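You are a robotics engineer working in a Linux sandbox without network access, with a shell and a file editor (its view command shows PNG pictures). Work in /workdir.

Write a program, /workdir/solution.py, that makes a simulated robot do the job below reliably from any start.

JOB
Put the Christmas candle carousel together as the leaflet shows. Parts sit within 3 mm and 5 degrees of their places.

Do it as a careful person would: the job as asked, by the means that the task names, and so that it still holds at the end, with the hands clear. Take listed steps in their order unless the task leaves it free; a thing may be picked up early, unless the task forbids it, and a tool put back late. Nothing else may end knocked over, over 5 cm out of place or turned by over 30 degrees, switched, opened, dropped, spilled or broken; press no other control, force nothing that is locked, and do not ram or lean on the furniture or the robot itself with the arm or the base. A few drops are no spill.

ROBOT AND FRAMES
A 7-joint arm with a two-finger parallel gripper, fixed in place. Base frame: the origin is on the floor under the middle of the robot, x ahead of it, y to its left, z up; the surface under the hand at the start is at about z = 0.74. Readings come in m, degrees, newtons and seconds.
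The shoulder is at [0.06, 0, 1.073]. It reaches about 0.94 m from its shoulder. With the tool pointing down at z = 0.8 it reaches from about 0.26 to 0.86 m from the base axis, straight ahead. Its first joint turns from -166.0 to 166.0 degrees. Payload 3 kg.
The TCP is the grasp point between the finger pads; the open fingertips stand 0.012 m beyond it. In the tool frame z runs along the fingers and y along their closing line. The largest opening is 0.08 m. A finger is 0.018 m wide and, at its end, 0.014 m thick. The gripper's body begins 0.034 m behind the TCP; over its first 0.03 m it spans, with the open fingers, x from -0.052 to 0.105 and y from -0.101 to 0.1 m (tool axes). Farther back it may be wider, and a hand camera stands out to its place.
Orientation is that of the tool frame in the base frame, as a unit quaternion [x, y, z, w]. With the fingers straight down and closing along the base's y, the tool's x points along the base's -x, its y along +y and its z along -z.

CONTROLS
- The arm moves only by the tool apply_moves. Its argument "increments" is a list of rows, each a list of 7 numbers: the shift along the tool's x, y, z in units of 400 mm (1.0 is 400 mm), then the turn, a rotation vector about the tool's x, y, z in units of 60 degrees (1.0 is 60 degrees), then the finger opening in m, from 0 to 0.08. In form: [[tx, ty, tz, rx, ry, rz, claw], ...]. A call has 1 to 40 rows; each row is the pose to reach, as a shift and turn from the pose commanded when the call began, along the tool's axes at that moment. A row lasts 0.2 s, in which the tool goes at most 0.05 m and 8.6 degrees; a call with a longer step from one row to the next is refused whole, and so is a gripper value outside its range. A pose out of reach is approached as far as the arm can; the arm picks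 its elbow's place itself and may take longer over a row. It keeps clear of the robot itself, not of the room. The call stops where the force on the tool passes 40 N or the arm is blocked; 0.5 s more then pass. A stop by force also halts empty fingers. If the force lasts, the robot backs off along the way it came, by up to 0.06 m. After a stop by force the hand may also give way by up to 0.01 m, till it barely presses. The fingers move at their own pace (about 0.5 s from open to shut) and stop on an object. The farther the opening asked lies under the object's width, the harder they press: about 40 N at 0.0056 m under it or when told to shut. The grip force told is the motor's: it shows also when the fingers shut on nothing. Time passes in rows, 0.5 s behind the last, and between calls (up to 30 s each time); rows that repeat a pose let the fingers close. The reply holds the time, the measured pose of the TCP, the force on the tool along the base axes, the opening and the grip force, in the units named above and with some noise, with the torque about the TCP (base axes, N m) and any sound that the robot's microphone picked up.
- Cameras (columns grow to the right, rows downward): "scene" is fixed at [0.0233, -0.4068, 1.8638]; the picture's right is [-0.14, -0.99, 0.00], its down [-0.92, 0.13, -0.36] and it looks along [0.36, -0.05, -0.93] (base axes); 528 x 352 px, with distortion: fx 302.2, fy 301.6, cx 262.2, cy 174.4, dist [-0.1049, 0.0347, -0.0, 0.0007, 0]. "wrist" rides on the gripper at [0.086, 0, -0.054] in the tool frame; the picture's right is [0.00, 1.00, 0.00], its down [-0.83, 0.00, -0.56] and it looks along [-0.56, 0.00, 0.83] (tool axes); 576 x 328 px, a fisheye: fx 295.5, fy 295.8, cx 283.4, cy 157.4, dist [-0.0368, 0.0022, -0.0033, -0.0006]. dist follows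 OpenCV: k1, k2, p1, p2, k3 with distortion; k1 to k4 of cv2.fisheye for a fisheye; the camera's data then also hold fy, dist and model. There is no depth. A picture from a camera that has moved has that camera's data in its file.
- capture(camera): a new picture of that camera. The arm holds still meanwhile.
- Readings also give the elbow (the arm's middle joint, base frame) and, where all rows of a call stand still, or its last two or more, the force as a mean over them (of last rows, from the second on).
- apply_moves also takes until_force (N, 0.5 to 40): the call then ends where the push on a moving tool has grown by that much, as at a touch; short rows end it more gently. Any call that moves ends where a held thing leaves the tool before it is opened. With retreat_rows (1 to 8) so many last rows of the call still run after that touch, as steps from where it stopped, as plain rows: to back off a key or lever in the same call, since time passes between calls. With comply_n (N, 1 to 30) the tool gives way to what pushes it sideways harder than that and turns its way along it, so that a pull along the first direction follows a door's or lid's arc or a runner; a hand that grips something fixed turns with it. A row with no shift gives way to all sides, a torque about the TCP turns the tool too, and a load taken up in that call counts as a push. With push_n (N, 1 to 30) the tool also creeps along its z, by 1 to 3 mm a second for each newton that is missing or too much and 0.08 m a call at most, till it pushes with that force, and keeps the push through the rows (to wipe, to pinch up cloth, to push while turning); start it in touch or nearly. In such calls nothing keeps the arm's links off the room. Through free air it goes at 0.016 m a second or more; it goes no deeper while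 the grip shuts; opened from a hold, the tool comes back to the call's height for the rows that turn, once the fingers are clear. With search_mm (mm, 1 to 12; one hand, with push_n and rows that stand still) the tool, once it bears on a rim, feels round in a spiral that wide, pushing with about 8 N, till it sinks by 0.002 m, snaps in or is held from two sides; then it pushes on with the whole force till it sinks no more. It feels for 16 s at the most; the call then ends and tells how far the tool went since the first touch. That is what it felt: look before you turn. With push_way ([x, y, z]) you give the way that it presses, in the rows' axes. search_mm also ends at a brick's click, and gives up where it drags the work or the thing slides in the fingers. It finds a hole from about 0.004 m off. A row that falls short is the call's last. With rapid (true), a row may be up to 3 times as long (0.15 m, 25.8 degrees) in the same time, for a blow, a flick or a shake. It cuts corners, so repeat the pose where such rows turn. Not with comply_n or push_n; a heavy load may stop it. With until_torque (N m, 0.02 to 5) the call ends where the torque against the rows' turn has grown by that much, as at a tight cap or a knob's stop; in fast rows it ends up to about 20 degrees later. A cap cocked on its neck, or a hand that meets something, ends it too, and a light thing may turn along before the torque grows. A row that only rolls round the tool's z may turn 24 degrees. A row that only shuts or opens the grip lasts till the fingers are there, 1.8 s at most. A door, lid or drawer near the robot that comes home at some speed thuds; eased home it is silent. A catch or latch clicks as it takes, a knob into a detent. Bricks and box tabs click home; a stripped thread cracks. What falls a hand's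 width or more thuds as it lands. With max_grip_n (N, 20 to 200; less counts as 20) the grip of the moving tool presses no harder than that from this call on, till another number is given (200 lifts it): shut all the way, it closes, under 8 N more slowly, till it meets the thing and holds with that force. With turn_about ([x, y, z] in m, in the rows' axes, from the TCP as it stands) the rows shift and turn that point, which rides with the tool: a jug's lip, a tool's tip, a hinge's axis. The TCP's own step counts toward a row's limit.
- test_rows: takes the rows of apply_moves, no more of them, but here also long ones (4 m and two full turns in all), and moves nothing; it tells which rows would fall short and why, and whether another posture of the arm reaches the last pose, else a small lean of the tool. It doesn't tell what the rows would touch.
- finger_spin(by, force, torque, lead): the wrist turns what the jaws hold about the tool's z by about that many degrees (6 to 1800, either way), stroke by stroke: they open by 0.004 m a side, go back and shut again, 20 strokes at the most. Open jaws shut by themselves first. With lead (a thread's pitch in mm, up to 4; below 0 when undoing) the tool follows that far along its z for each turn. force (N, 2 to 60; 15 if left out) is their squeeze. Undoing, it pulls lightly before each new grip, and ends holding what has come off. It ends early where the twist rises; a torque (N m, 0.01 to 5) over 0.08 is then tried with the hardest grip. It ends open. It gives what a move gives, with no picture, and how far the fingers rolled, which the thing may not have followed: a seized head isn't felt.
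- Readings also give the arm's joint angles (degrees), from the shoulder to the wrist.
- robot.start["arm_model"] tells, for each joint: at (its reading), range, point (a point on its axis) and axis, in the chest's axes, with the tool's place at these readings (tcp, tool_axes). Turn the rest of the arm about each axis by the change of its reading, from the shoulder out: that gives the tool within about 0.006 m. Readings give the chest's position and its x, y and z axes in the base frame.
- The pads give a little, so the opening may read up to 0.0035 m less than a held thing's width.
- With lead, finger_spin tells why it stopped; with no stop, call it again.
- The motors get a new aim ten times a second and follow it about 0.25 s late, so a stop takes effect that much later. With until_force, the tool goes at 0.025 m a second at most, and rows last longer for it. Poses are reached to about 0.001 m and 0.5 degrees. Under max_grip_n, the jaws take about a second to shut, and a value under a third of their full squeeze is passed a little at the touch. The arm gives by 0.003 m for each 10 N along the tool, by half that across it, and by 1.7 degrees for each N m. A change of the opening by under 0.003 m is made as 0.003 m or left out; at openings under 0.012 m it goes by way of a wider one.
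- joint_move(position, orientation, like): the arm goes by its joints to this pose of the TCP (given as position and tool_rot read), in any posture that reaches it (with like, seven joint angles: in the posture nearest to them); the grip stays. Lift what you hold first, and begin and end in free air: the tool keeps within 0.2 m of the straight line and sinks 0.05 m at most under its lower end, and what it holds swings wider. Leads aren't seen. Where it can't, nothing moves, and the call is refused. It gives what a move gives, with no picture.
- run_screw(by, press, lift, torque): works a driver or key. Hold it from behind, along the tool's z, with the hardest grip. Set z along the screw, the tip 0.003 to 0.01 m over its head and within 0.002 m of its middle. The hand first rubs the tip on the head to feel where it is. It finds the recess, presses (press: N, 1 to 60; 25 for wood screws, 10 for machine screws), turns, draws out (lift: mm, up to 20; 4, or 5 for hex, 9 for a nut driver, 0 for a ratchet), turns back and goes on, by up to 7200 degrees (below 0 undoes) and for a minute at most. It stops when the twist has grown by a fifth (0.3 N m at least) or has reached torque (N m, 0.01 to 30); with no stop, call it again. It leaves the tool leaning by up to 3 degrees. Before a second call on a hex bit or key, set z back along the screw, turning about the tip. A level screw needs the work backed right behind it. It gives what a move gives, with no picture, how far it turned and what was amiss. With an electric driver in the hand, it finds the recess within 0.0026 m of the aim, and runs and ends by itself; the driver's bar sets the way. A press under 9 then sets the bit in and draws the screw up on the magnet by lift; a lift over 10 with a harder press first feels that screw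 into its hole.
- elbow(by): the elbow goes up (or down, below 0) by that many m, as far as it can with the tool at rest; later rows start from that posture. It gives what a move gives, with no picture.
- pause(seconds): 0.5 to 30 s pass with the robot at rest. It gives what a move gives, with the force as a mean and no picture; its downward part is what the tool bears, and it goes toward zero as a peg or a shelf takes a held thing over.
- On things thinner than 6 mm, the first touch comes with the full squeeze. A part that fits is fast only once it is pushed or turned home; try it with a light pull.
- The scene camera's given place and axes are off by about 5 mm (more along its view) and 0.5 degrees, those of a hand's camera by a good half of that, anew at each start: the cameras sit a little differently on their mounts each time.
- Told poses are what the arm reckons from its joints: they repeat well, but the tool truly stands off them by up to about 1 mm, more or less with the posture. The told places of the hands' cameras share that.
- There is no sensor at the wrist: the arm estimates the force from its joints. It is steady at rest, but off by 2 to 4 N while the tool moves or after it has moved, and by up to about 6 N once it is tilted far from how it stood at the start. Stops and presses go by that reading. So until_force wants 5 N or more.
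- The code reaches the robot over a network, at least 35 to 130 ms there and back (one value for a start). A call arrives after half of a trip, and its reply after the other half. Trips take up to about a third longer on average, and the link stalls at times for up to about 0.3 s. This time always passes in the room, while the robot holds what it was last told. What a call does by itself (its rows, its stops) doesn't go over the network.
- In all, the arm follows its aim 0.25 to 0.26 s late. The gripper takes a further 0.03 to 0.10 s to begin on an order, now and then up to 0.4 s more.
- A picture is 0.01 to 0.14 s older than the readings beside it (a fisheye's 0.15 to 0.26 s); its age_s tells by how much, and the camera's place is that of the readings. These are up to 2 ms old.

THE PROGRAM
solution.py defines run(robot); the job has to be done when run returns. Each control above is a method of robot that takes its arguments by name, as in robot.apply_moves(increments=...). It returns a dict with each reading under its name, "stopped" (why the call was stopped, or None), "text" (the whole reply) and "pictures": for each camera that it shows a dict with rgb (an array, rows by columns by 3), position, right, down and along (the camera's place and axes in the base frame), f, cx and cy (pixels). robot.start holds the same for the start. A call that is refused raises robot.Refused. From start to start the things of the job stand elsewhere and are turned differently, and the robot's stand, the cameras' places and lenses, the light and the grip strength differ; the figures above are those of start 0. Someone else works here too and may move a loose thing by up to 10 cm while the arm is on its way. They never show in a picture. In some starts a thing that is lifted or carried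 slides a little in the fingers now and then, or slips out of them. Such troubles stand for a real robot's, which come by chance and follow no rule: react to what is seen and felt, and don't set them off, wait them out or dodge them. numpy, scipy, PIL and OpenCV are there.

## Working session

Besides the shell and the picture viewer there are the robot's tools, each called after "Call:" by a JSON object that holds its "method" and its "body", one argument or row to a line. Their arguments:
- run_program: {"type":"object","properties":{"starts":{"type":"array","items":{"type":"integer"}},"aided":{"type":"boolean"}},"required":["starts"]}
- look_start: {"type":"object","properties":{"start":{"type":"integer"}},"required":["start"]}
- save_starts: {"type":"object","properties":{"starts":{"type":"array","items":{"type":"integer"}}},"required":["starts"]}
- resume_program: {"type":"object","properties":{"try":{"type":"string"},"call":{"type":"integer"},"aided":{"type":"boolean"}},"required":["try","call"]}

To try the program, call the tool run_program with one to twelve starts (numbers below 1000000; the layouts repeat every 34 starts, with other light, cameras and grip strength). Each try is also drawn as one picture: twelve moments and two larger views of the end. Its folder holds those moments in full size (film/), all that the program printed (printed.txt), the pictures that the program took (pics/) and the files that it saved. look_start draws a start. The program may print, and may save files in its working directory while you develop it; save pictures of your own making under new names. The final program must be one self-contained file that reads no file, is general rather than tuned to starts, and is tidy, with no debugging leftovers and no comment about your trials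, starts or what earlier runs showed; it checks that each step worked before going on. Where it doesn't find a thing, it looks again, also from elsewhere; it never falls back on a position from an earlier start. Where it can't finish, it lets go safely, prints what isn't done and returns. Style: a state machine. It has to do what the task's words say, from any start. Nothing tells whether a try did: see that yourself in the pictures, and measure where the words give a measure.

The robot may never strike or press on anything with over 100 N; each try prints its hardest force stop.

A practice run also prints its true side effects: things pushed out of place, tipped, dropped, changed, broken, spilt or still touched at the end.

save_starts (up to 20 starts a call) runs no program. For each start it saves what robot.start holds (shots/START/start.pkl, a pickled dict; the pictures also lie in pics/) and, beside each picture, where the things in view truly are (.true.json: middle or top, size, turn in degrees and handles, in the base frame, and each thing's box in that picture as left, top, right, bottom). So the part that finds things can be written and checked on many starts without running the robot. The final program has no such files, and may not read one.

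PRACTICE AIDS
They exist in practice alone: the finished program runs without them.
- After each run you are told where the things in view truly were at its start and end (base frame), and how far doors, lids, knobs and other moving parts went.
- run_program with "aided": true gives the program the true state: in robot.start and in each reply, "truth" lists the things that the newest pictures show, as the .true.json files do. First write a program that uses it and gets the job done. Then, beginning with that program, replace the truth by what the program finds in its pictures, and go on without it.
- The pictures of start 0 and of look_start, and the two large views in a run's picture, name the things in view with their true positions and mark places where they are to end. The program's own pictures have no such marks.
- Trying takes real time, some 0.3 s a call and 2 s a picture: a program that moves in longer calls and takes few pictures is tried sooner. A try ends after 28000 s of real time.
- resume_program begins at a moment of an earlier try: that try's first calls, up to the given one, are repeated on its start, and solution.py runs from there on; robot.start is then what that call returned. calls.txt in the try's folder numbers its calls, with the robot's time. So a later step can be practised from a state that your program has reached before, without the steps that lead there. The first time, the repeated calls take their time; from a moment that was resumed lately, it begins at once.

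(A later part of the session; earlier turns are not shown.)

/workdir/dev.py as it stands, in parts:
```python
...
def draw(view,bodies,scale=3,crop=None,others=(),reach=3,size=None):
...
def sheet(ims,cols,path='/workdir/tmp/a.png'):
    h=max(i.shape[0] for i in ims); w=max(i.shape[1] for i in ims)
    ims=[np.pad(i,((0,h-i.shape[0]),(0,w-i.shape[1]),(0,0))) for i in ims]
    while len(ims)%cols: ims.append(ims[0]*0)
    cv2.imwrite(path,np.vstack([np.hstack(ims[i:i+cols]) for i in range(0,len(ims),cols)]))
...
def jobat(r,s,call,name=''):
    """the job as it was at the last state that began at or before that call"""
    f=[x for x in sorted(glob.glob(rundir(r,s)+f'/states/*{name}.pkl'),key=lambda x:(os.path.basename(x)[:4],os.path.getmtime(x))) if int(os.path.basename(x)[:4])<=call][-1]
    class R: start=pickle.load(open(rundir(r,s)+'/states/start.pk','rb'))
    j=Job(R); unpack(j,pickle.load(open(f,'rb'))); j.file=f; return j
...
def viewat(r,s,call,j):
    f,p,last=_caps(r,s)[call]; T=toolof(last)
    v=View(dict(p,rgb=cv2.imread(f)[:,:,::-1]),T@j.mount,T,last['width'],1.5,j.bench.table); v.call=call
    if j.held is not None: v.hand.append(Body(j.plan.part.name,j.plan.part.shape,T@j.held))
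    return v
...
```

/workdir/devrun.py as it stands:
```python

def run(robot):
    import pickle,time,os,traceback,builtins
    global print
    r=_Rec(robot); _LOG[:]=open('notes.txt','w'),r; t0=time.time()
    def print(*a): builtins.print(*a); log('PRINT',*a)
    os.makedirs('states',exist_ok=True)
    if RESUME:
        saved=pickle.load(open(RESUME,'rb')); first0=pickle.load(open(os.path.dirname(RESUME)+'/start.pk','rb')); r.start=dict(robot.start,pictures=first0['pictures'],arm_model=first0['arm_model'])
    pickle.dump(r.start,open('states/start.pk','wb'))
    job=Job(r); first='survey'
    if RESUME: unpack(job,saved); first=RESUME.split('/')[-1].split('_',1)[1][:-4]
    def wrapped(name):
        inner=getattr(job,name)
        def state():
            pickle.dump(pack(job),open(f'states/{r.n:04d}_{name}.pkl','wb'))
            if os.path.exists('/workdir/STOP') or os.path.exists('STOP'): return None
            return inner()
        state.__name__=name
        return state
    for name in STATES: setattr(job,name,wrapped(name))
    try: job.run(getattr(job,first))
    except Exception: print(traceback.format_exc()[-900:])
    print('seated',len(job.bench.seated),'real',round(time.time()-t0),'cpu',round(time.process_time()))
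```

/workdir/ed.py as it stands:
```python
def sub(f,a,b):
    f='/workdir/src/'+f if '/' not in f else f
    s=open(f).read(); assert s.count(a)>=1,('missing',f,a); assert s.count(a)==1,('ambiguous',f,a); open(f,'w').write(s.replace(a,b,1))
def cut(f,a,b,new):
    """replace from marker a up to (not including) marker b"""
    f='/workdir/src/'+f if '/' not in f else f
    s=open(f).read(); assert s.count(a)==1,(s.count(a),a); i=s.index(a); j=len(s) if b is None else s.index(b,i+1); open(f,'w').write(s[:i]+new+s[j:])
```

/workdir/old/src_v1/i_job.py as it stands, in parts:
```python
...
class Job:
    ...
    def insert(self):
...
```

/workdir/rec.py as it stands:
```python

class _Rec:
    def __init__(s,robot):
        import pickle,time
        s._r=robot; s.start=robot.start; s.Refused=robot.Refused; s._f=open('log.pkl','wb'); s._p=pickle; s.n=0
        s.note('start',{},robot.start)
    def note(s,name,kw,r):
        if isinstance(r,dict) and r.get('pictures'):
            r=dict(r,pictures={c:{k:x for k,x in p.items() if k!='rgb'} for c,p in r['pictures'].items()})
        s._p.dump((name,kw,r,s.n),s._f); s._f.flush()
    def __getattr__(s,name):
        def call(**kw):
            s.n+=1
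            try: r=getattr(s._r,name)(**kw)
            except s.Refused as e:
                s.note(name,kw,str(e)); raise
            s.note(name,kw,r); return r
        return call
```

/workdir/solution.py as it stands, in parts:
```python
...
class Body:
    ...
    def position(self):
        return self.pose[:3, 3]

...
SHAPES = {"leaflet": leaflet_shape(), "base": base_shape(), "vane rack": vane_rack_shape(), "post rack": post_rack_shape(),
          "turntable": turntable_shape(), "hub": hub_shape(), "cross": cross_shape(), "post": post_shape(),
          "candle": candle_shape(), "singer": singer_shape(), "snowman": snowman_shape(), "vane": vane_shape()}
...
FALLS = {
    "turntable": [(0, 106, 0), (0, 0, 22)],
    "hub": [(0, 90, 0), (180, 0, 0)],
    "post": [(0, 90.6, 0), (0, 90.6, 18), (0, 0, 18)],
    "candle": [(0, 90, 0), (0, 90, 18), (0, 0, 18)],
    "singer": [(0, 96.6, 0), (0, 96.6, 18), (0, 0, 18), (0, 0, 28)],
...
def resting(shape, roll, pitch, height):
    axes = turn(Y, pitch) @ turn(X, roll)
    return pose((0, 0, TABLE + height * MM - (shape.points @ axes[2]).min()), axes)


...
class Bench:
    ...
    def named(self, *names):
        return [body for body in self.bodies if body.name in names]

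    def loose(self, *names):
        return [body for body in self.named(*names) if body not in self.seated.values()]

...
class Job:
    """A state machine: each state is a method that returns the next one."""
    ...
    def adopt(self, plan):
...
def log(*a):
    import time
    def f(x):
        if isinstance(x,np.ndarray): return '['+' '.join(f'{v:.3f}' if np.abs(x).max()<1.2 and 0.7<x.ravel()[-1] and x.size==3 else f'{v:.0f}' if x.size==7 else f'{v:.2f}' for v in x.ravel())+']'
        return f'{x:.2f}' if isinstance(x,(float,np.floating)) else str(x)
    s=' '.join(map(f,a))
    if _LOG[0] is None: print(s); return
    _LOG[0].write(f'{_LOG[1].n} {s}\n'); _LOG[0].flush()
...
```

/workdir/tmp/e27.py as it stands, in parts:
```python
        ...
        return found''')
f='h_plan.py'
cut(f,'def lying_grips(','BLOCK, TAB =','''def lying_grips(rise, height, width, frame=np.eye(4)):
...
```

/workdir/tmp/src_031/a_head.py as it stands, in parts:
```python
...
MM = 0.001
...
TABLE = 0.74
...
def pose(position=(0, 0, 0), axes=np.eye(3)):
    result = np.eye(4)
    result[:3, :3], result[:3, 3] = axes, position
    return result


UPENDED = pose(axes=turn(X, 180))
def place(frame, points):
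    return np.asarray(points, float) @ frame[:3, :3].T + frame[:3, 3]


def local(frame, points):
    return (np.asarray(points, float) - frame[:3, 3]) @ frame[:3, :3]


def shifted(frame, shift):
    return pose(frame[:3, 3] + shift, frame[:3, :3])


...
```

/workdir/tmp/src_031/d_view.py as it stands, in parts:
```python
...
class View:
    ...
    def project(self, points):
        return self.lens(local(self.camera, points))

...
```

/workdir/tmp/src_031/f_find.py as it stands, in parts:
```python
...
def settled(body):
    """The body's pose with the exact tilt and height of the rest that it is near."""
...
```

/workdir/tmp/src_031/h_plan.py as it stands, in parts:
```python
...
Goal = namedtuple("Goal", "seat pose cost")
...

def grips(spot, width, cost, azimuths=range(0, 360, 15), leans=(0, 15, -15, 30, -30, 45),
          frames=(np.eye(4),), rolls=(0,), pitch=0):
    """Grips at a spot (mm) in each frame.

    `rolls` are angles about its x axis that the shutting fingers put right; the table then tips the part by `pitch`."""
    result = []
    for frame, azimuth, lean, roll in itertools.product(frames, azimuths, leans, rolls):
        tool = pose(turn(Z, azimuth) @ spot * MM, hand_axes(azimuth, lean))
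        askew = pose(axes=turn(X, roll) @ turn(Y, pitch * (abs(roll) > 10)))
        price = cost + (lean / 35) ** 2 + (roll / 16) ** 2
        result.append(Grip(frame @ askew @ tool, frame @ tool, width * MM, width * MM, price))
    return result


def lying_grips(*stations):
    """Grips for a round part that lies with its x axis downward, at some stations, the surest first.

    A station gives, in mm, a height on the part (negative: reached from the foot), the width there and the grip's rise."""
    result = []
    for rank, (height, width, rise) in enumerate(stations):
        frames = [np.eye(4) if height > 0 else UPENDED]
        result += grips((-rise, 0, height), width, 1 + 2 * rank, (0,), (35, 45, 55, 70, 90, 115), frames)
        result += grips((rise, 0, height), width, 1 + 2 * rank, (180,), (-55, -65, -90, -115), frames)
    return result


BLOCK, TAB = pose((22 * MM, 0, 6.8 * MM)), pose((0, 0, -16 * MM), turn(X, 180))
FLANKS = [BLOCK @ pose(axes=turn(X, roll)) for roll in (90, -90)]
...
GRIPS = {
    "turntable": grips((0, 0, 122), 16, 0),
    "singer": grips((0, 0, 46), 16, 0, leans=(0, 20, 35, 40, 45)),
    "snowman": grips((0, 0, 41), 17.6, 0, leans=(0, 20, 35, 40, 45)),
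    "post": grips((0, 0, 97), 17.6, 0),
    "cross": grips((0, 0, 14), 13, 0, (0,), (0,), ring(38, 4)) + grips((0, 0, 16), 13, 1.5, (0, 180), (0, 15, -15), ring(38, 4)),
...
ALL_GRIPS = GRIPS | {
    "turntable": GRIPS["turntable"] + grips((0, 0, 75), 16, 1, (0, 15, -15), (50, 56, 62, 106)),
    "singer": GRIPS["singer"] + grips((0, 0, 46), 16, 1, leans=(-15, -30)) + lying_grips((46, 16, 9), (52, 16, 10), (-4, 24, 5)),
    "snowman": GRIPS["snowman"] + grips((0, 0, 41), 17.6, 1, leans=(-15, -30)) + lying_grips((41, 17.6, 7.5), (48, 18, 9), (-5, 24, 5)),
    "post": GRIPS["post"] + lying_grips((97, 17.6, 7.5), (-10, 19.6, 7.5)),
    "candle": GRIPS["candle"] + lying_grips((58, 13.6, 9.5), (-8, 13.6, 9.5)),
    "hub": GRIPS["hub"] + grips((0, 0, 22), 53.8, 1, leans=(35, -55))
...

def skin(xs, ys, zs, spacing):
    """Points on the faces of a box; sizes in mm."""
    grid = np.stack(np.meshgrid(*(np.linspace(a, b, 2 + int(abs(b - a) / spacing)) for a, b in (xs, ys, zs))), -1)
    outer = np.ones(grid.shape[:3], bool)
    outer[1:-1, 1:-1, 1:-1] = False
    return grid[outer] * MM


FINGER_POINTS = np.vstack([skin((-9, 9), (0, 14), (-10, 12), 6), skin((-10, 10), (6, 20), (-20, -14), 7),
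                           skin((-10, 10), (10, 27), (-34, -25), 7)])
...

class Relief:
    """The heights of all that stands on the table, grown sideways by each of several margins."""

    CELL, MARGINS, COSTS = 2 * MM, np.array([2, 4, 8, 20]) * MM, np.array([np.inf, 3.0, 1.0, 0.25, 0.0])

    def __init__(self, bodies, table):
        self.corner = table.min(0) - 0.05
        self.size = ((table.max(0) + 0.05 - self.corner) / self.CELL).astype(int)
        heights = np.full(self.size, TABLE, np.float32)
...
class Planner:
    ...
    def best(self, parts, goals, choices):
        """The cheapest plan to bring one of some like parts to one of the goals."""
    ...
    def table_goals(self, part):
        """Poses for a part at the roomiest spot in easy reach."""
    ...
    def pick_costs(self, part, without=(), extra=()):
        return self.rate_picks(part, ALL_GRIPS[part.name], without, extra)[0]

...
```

```bash
cd /workdir && cat > tmp/q6.py <<'E'
import glob,re,sys
for r in sys.argv[1:]:
  for d in sorted(glob.glob(f'runs/{int(r):03d}_start*')):
    cur=None
    try: L=open(d+'/notes.txt').read().split('\n')
    except: continue
    for l in L:
        w=l.split()
        if len(w)<2: continue
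        if w[1]=='PLAN':
            m=re.search(r'(?:TABLE|seat) \[(.*?)\] lean (\S+) roll (\S+)',l); g=list(map(float,m[1].split())) if m else [0,0,0]
            cur=f'{d[5:]}:{w[0]} {w[2]} {g} lean {float(m[2]):.0f} roll {float(m[3]):.0f}' if w[2] in('singer','snowman','post','candle') and g[0]<-4 else None
        if cur and w[1]=='grasp': cur+=' grasp '+w[2]
        if cur and 'grasp' in cur and w[1] in('PRINT','found'): print(cur,' '.join(w[1:7])[:34] if w[1]=='PRINT' else 'ok'); cur=None
E
python3 tmp/q6.py $(seq 18 31) | sort -k2,2 -s; python3 - <<'E'
import sys; sys.path.insert(0,'/workdir')
from dev import *
ims=[]
for c,z in ((228,229),(277,277)):
    j=jobat(31,160,z,'pick'); v=viewat(31,160,c,j); p=j.plan.part; q=v.project(j.arm.tool[:3,3])
    print(j.mount[:3,3]/MM,(local(j.arm.tool,place(settled(p),0.047*Z))/MM).round(1),(local(j.arm.tool,place(p.pose,0.047*Z))/MM).round(1))
    ims.append(draw(v,[p],2.4,(q[0]-110,q[1]-120,q[0]+110,q[1]+50),others=j.bench.bodies))
sheet(ims,2)
E
```

```text
027_start39:39 candle [-9.5, 0.0, 58.0] lean 35 roll 0 grasp 12.90 ok
029_start2:116 candle [-9.5, 0.0, 58.0] lean 35 roll 0 grasp 12.90 ok
029_start2:157 candle [-9.5, 0.0, 58.0] lean 55 roll 54 grasp 12.90 ok
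029_start9:90 candle [-9.5, 0.0, 58.0] lean 35 roll 0 grasp 12.90 ok
029_start9:120 candle [-9.5, 0.0, 58.0] lean 55 roll 54 grasp 12.60 ok
027_start39:102 post [-7.5, 0.0, 97.0] lean 35 roll 0 grasp 17.00 ok
029_start9:181 post [-7.5, 0.0, 97.0] lean 70 roll 54 grasp 16.80 ok
031_start160:219 singer [-9.0, 0.0, 46.0] lean -65 roll 0 grasp 0.00 PRINT pick: the fingers missed the
031_start160:267 singer [-9.0, 0.0, 46.0] lean 55 roll 0 grasp 15.60 PRINT pick: stopped in row 3:
031_start160:319 singer [-9.0, 0.0, 46.0] lean -65 roll 0 grasp 0.10 PRINT pick: the fingers missed the
031_start160:366 singer [-9.0, 0.0, 46.0] lean 45 roll 0 grasp 15.60 PRINT pick: stopped in row 4:
031_start160:391 singer [-9.0, 0.0, 46.0] lean -65 roll 0 grasp 0.00 PRINT pick: the fingers missed the
029_start2:28 snowman [-7.5, 0.0, 41.0] lean -65 roll 0 grasp 18.50 ok
029_start2:58 snowman [-9.0, 0.0, 48.0] lean -65 roll 54 grasp 0.00 PRINT pick: the fingers missed the
029_start2:84 snowman [-9.0, 0.0, 48.0] lean 45 roll 54 grasp 15.70 ok
029_start9:28 snowman [-9.0, 0.0, 48.0] lean 35 roll 0 grasp 15.00 ok
029_start9:60 snowman [-7.5, 0.0, 41.0] lean -65 roll 54 grasp 16.10 ok
[ 80.4859  -0.5824 -50.4427] [-331.9 -228.9  280.5] [-331.9 -228.8  281.9]
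[ 80.4859  -0.5824 -50.4427] [-321.2 -209.   280.5] [-321.1 -208.9  281.4]
```

View /workdir/tmp/a.png

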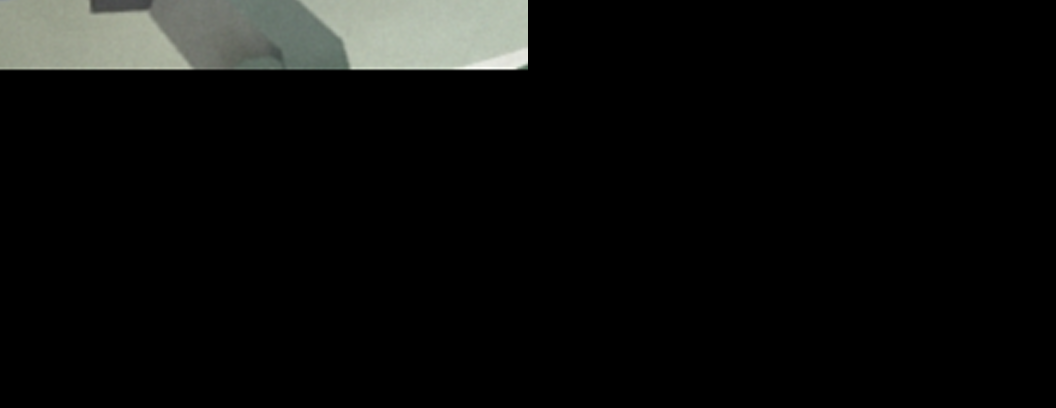

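```bash
cd /workdir && python3 - <<'E'
import sys; sys.path.insert(0,'/workdir')
from dev import *
ims=[]
for c,z in ((228,229),(277,277)):
    j=jobat(31,160,z,'pick'); v=viewat(31,160,c,j); p=j.plan.part; q=v.project(v.tool[:3,3])
    print((local(v.tool,place(settled(p),0.047*Z))/MM).round(1),(local(v.tool,place(p.pose,0.047*Z))/MM).round(1),v.tool[2,3])
    ims.append(draw(v,[p],2.4,(q[0]-110,q[1]-120,q[0]+110,q[1]+50),others=j.bench.bodies))
sheet(ims,2)
E
```

```text
[ 6.5 -0.2  6.9] [ 7.2 -0.2  8.1] 0.7573
[-5.9  0.2  6.9] [-6.5  0.2  7.6] 0.7571
```

View /workdir/tmp/a.png

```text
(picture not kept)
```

```bash
cd /workdir && python3 - <<'E'
from ed import *
cut('h_plan.py','def lying_grips(','BLOCK, TAB =','''def lying_grips(name, *stations):
    """Grips, as low as the table allows, for a round part that lies with its x axis downward.

    The stations, the surest first, give in mm a height on the part (negative: reached from the foot) and the width there."""
    rest, result = resting(SHAPES[name], *FALLS[name][0]), []
    for rank, (height, width) in enumerate(stations):
        for azimuth, leans in ((0, (35, 45, 55, 70, 90, 115)), (180, (-55, -65, -90, -115))):
            for grip in grips((0, 0, height), width, 1 + 2 * rank ** 2, (azimuth,), leans, [pose() if height > 0 else UPENDED]):
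                rise = TABLE + 1.8 * MM - place(rest @ grip.before, FINGER_POINTS)[:, 2].min()
                tool = shifted(grip.before, rise * rest[2, :3])
                result.append(grip._replace(before=tool, after=tool))
    return result


''')
s=open('src/h_plan.py').read()
i=s.index('def skin('); k=s.index('class Relief:'); blk=s[i:k]; s=s[:i]+s[k:]
s=s.replace('def grips(spot',blk+'def grips(spot',1); open('src/h_plan.py','w').write(s)
sub('h_plan.py','lying_grips((46, 16, 9), (52, 16, 10), (-4, 24, 5))','lying_grips("singer", (16.5, 24), (-4, 24), (48, 16))')
sub('h_plan.py','''leans=(-15, -30)) + lying_grips((41, 17.6, 7.5), (48, 18, 9), (-5, 24, 5))''','''leans=(-15, -30))
    + lying_grips("snowman", (19, 24), (-5, 24), (41, 17.6))''')
sub('h_plan.py','''leans=(-15, -30)) + lying_grips("singer"''','''leans=(-15, -30))
    + lying_grips("singer"''')
sub('h_plan.py','lying_grips((97, 17.6, 7.5), (-10, 19.6, 7.5))','lying_grips("post", (97, 17.6), (-10, 19.6))')
sub('h_plan.py','lying_grips((58, 13.6, 9.5), (-8, 13.6, 9.5))','lying_grips("candle", (58, 13.6), (-8, 13.6))')
E
grep -n "^def pose" -A4 src/a_head.py
cat > tmp/lytest.py <<'E'

def _lytest():
    S=dict(q=None)
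    def choose(self):
        P,b=self.planner,self.bench
        if S['q'] is None:
            n=('singer','snowman')[int(b.named('base')[0].position[1]<0)]
            S['q']=[(n,k) for k in (0*10+1,0*10+7,10+2,10+4,20+4,20+3,20+7,20+2,0*10+2,0*10+6,3)]+[('candle',k) for k in (4,12,7,2)]+[('post',k) for k in (12,4,7)]
        P.mishaps.clear()
        while S['q']:
            name,k=S['q'][0]; parts=b.loose(name); part=min(parts,key=lambda p:p.pose[2,2]); G=P.table_goals(part)
            if part.pose[2,2]>0.9:
                part=min(parts,key=lambda p:P.pick_costs(p).min()); goals=[Goal(None,shifted(g.pose,0.009*Z),0) for g in P.table_goals(part) if g.cost>=6]
                plan=P.best([part],goals,GRIPS[name])
                if np.isinf(plan.cost): S['q'].pop(0)
            else:
                S['q'].pop(0); n=30 if name in('singer','snowman') else 20
                plan=P.best([part],G if k in(2,6,3) else [g for g in G if g.cost>6],[ALL_GRIPS[name][-n:][k]])
                log('TEST',name,k,plan.cost)
            if np.isfinite(plan.cost): return self.adopt(plan)
        return self.finish
    Job.choose=choose
_lytest()
E
python3 build.py && cat tmp/lytest.py >> solution.py && python3 - <<'E'
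import sys; sys.path.insert(0,'/workdir')
from dev import *
for n,k in (('singer',30),('candle',20)): print([tuple((g.before[[0,2],3]/MM).round(1).tolist()) for g in ALL_GRIPS[n][-k:]])
E
```

```text
37:def pose(position=(0, 0, 0), axes=np.eye(3)):
38-    result = np.eye(4)
39-    result[:3, :3], result[:3, 3] = axes, position
40-    return result
41-
2173 lines
[(-3.9, 16.1), (-4.7, 16.0), (-5.2, 15.9), (-5.0, 15.9), (-3.2, 16.1), (-4.5, 16.0), (-5.2, 15.9), (-5.2, 15.9), (-3.2, 16.1), (-4.5, 16.0), (-3.5, 3.6), (-3.8, 3.6), (-3.6, 3.6), (-2.6, 3.7), (-1.8, 3.8), (-3.7, 3.6), (-3.6, 3.6), (-3.0, 3.6), (-1.8, 3.8), (-3.7, 3.6), (-7.4, 47.1), (-8.3, 47.0), (-8.8, 47.0), (-8.6, 47.0), (-6.8, 47.2), (-8.0, 47.1), (-8.8, 47.0), (-8.8, 47.0), (-6.8, 47.2), (-8.0, 47.1)]
[(-9.2, 58.0), (-9.8, 58.0), (-9.9, 58.0), (-9.3, 58.0), (-6.9, 58.0), (-9.6, 58.0), (-9.9, 58.0), (-9.6, 58.0), (-6.9, 58.0), (-9.6, 58.0), (-9.2, 8.0), (-9.8, 8.0), (-9.9, 8.0), (-9.3, 8.0), (-6.9, 8.0), (-9.6, 8.0), (-9.9, 8.0), (-9.6, 8.0), (-6.9, 8.0), (-9.6, 8.0)]
```

Call:
{"method": "run_program", "body": {
  "starts": [160,9],
  "aided": true
}}

```text
start 160: the program ran to its end; ended at 32 s after 29 calls; force stops 0; side effects: none; picture: runs/032_start160/film.png
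truly, at the start (base frame, m): carousel base middle [0.639, 0.321, 0.777], turned -49.0 degrees; carousel turntable middle [0.609, 0.009, 0.814], turned 55.0 degrees; snowman figure middle [0.774, -0.179, 0.766], turned -95.0 degrees; carol singer figure middle [0.88, 0.142, 0.769], turned -64.0 degrees; carol singer figure middle [0.907, -0.002, 0.769], turned -179.0 degrees; carousel post middle [0.698, 0.154, 0.805], turned -45.0 degrees; small candle middle [0.658, 0.114, 0.782], turned -45.0 degrees; carousel post middle [0.733, 0.119, 0.805], turned -45.0 degrees; small candle middle [0.693, 0.079, 0.782], turned -45.0 degrees; carousel post middle [0.768, 0.083, 0.805], turned -45.0 degrees; small candle middle [0.729, 0.044, 0.782], turned -45.0 degrees; carousel post middle [0.804, 0.048, 0.805], turned -45.0 degrees; small candle middle [0.764, 0.009, 0.782], turned -45.0 degrees; carousel cross middle [0.148, 0.513, 0.745], turned 177.0 degrees; fan hub middle [0.312, 0.351, 0.751], turned 45.0 degrees; fan vane middle [0.196, 0.664, 0.747], turned 134.0 degrees
truly, at the end (base frame, m): carousel base middle [0.639, 0.321, 0.777], turned -49.0 degrees; carousel turntable middle [0.609, 0.009, 0.814], turned 55.0 degrees; snowman figure middle [0.774, -0.179, 0.766], turned -95.0 degrees; carol singer figure middle [0.88, 0.142, 0.769], turned -64.0 degrees; carol singer figure middle [0.907, -0.002, 0.769], turned -179.0 degrees; carousel post middle [0.698, 0.154, 0.805], turned -45.0 degrees; small candle middle [0.658, 0.114, 0.782], turned -45.0 degrees; carousel post middle [0.733, 0.119, 0.805], turned -45.0 degrees; small candle middle [0.693, 0.079, 0.782], turned -45.0 degrees; carousel post middle [0.768, 0.083, 0.805], turned -45.0 degrees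; small candle middle [0.729, 0.044, 0.782], turned -45.0 degrees; carousel post middle [0.804, 0.048, 0.805], turned -45.0 degrees; small candle middle [0.764, 0.009, 0.782], turned -45.0 degrees; carousel cross middle [0.148, 0.513, 0.745], turned 177.0 degrees; fan hub middle [0.312, 0.351, 0.751], turned 45.0 degrees; fan vane middle [0.196, 0.664, 0.747], turned 134.0 degrees
Not done: 1 x turntable on the base
Not done: 3 x singer or snowman on the turntable
Not done: 4 x post on the base
Not done: 1 x cross on the base
Not done: 4 x candle on the base
Not done: 1 x hub on the turntable
Not done: 6 x vane on the hub
seated 0 real 78 cpu 50

start 9: the program ran to its end; ended at 692 s after 406 calls; force stops 0; side effects: none; picture: runs/032_start9/film.png
truly, at the start (base frame, m): carousel base middle [0.324, -0.463, 0.777], turned -54.0 degrees; carousel turntable middle [0.117, -0.346, 0.814], turned 64.0 degrees; snowman figure middle [0.041, -0.51, 0.766], turned -23.0 degrees; carol singer figure middle [0.225, -0.631, 0.769], turned 177.0 degrees; carol singer figure middle [0.185, -0.676, 0.769], turned 169.0 degrees; carousel post middle [0.164, -0.585, 0.805], turned -142.0 degrees; small candle middle [0.13, -0.541, 0.782], turned -142.0 degrees; carousel post middle [0.124, -0.616, 0.805], turned -142.0 degrees; small candle middle [0.09, -0.572, 0.782], turned -142.0 degrees; carousel post middle [0.085, -0.646, 0.805], turned -142.0 degrees; small candle middle [0.051, -0.602, 0.782], turned -142.0 degrees; carousel post middle [0.045, -0.677, 0.805], turned -142.0 degrees; small candle middle [0.011, -0.633, 0.782], turned -142.0 degrees; carousel cross middle [0.413, -0.056, 0.745], turned 43.0 degrees; fan hub middle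 [0.332, -0.125, 0.751], turned -29.0 degrees; fan vane middle [0.573, 0.01, 0.747], turned 106.0 degrees
truly, at the end (base frame, m): carousel base middle [0.324, -0.463, 0.777], turned -54.0 degrees; carousel turntable middle [0.117, -0.346, 0.814], turned 64.0 degrees; snowman figure middle [-0.001, -0.485, 0.75], turned -152.0 degrees; carol singer figure middle [0.225, -0.631, 0.769], turned 177.0 degrees; carol singer figure middle [0.185, -0.676, 0.769], turned 169.0 degrees; carousel post middle [0.164, -0.585, 0.805], turned -142.0 degrees; small candle middle [0.13, -0.541, 0.782], turned -142.0 degrees; carousel post middle [0.124, -0.616, 0.805], turned -142.0 degrees; small candle middle [0.09, -0.571, 0.782], turned -142.0 degrees; carousel post middle [0.085, -0.646, 0.805], turned -142.0 degrees; small candle middle [0.051, -0.602, 0.782], turned -142.0 degrees; carousel post middle [-0.14, -0.667, 0.749], turned -179.0 degrees; small candle middle [-0.079, -0.544, 0.776], turned -46.0 degrees; carousel cross middle [0.413, -0.056, 0.745], turned 43.0 degrees; fan hub middle [0.332, -0.125, 0.751], turned -29.0 degrees; fan vane middle [0.573, 0.01, 0.747], turned 106.0 degrees
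approach: the candle is not where it was
Not done: 1 x turntable on the base
Not done: 3 x singer or snowman on the turntable
Not done: 4 x post on the base
Not done: 1 x cross on the base
Not done: 4 x candle on the base
Not done: 1 x hub on the turntable
Not done: 6 x vane on the hub
seated 0 real 626 cpu 90
```

```bash
cd /workdir && ls && wc -l src/*.py && cat build.py && ls runs | tail -5 && ls runs/031_start160/states | tail -30
```

```text
build.py
cl.py
dev.py
devlib.py
devrun.py
devtail.py
ed.py
ends.py
ex.py
geo.py
inject.py
mosaic.py
nt.sh
old
pics
pv.py
rec.py
runs
shots
sm.sh
solution.py
src
start0
tmp
up.py
zoom.py
   100 src/a_head.py
   152 src/b_shape.py
   101 src/c_parts.py
   134 src/d_view.py
   175 src/e_fit.py
   236 src/f_find.py
   201 src/f_kit.py
   170 src/g_arm.py
   412 src/h_plan.py
   425 src/i_job.py
  2106 total
"""python3 build.py [final | resume-state-file]"""
import sys,glob,re
src=''.join(open(f).read() for f in sorted(glob.glob('/workdir/src/[a-y]_*.py')))
arg=sys.argv[1] if len(sys.argv)>1 else None
if arg=='final':
    src=''.join(l for l in src.splitlines(True) if not re.match(r'\s*log\(',l) and '#dev' not in l)
else:
    states=re.findall(r'    def (\w+)\(self\)',src[src.index('    # ---- states'):])
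    src+=open('/workdir/rec.py').read()+open('/workdir/devtail.py').read()+f'RESUME={("/workdir/"+arg) if arg else None!r}\nSTATES={states!r}\n'+open('/workdir/devrun.py').read()
open('/workdir/solution.py','w').write(src); compile(src,'s','exec'); print(len(src.splitlines()),'lines')
031_start160
031_start162
031_start163
032_start160
032_start9
0219_approach.pkl
0219_choose.pkl
0229_pick.pkl
0230_recover.pkl
0267_approach.pkl
0267_choose.pkl
0277_pick.pkl
0279_recover.pkl
0280_recover.pkl
0290_approach.pkl
0290_choose.pkl
0299_pick.pkl
0303_carry.pkl
0306_set_down.pkl
0319_approach.pkl
0319_choose.pkl
0330_pick.pkl
0331_recover.pkl
0366_approach.pkl
0366_choose.pkl
0376_pick.pkl
0378_recover.pkl
0379_recover.pkl
0391_approach.pkl
0391_choose.pkl
0400_pick.pkl
0401_recover.pkl
0436_choose.pkl
0436_finish.pkl
start.pk
```

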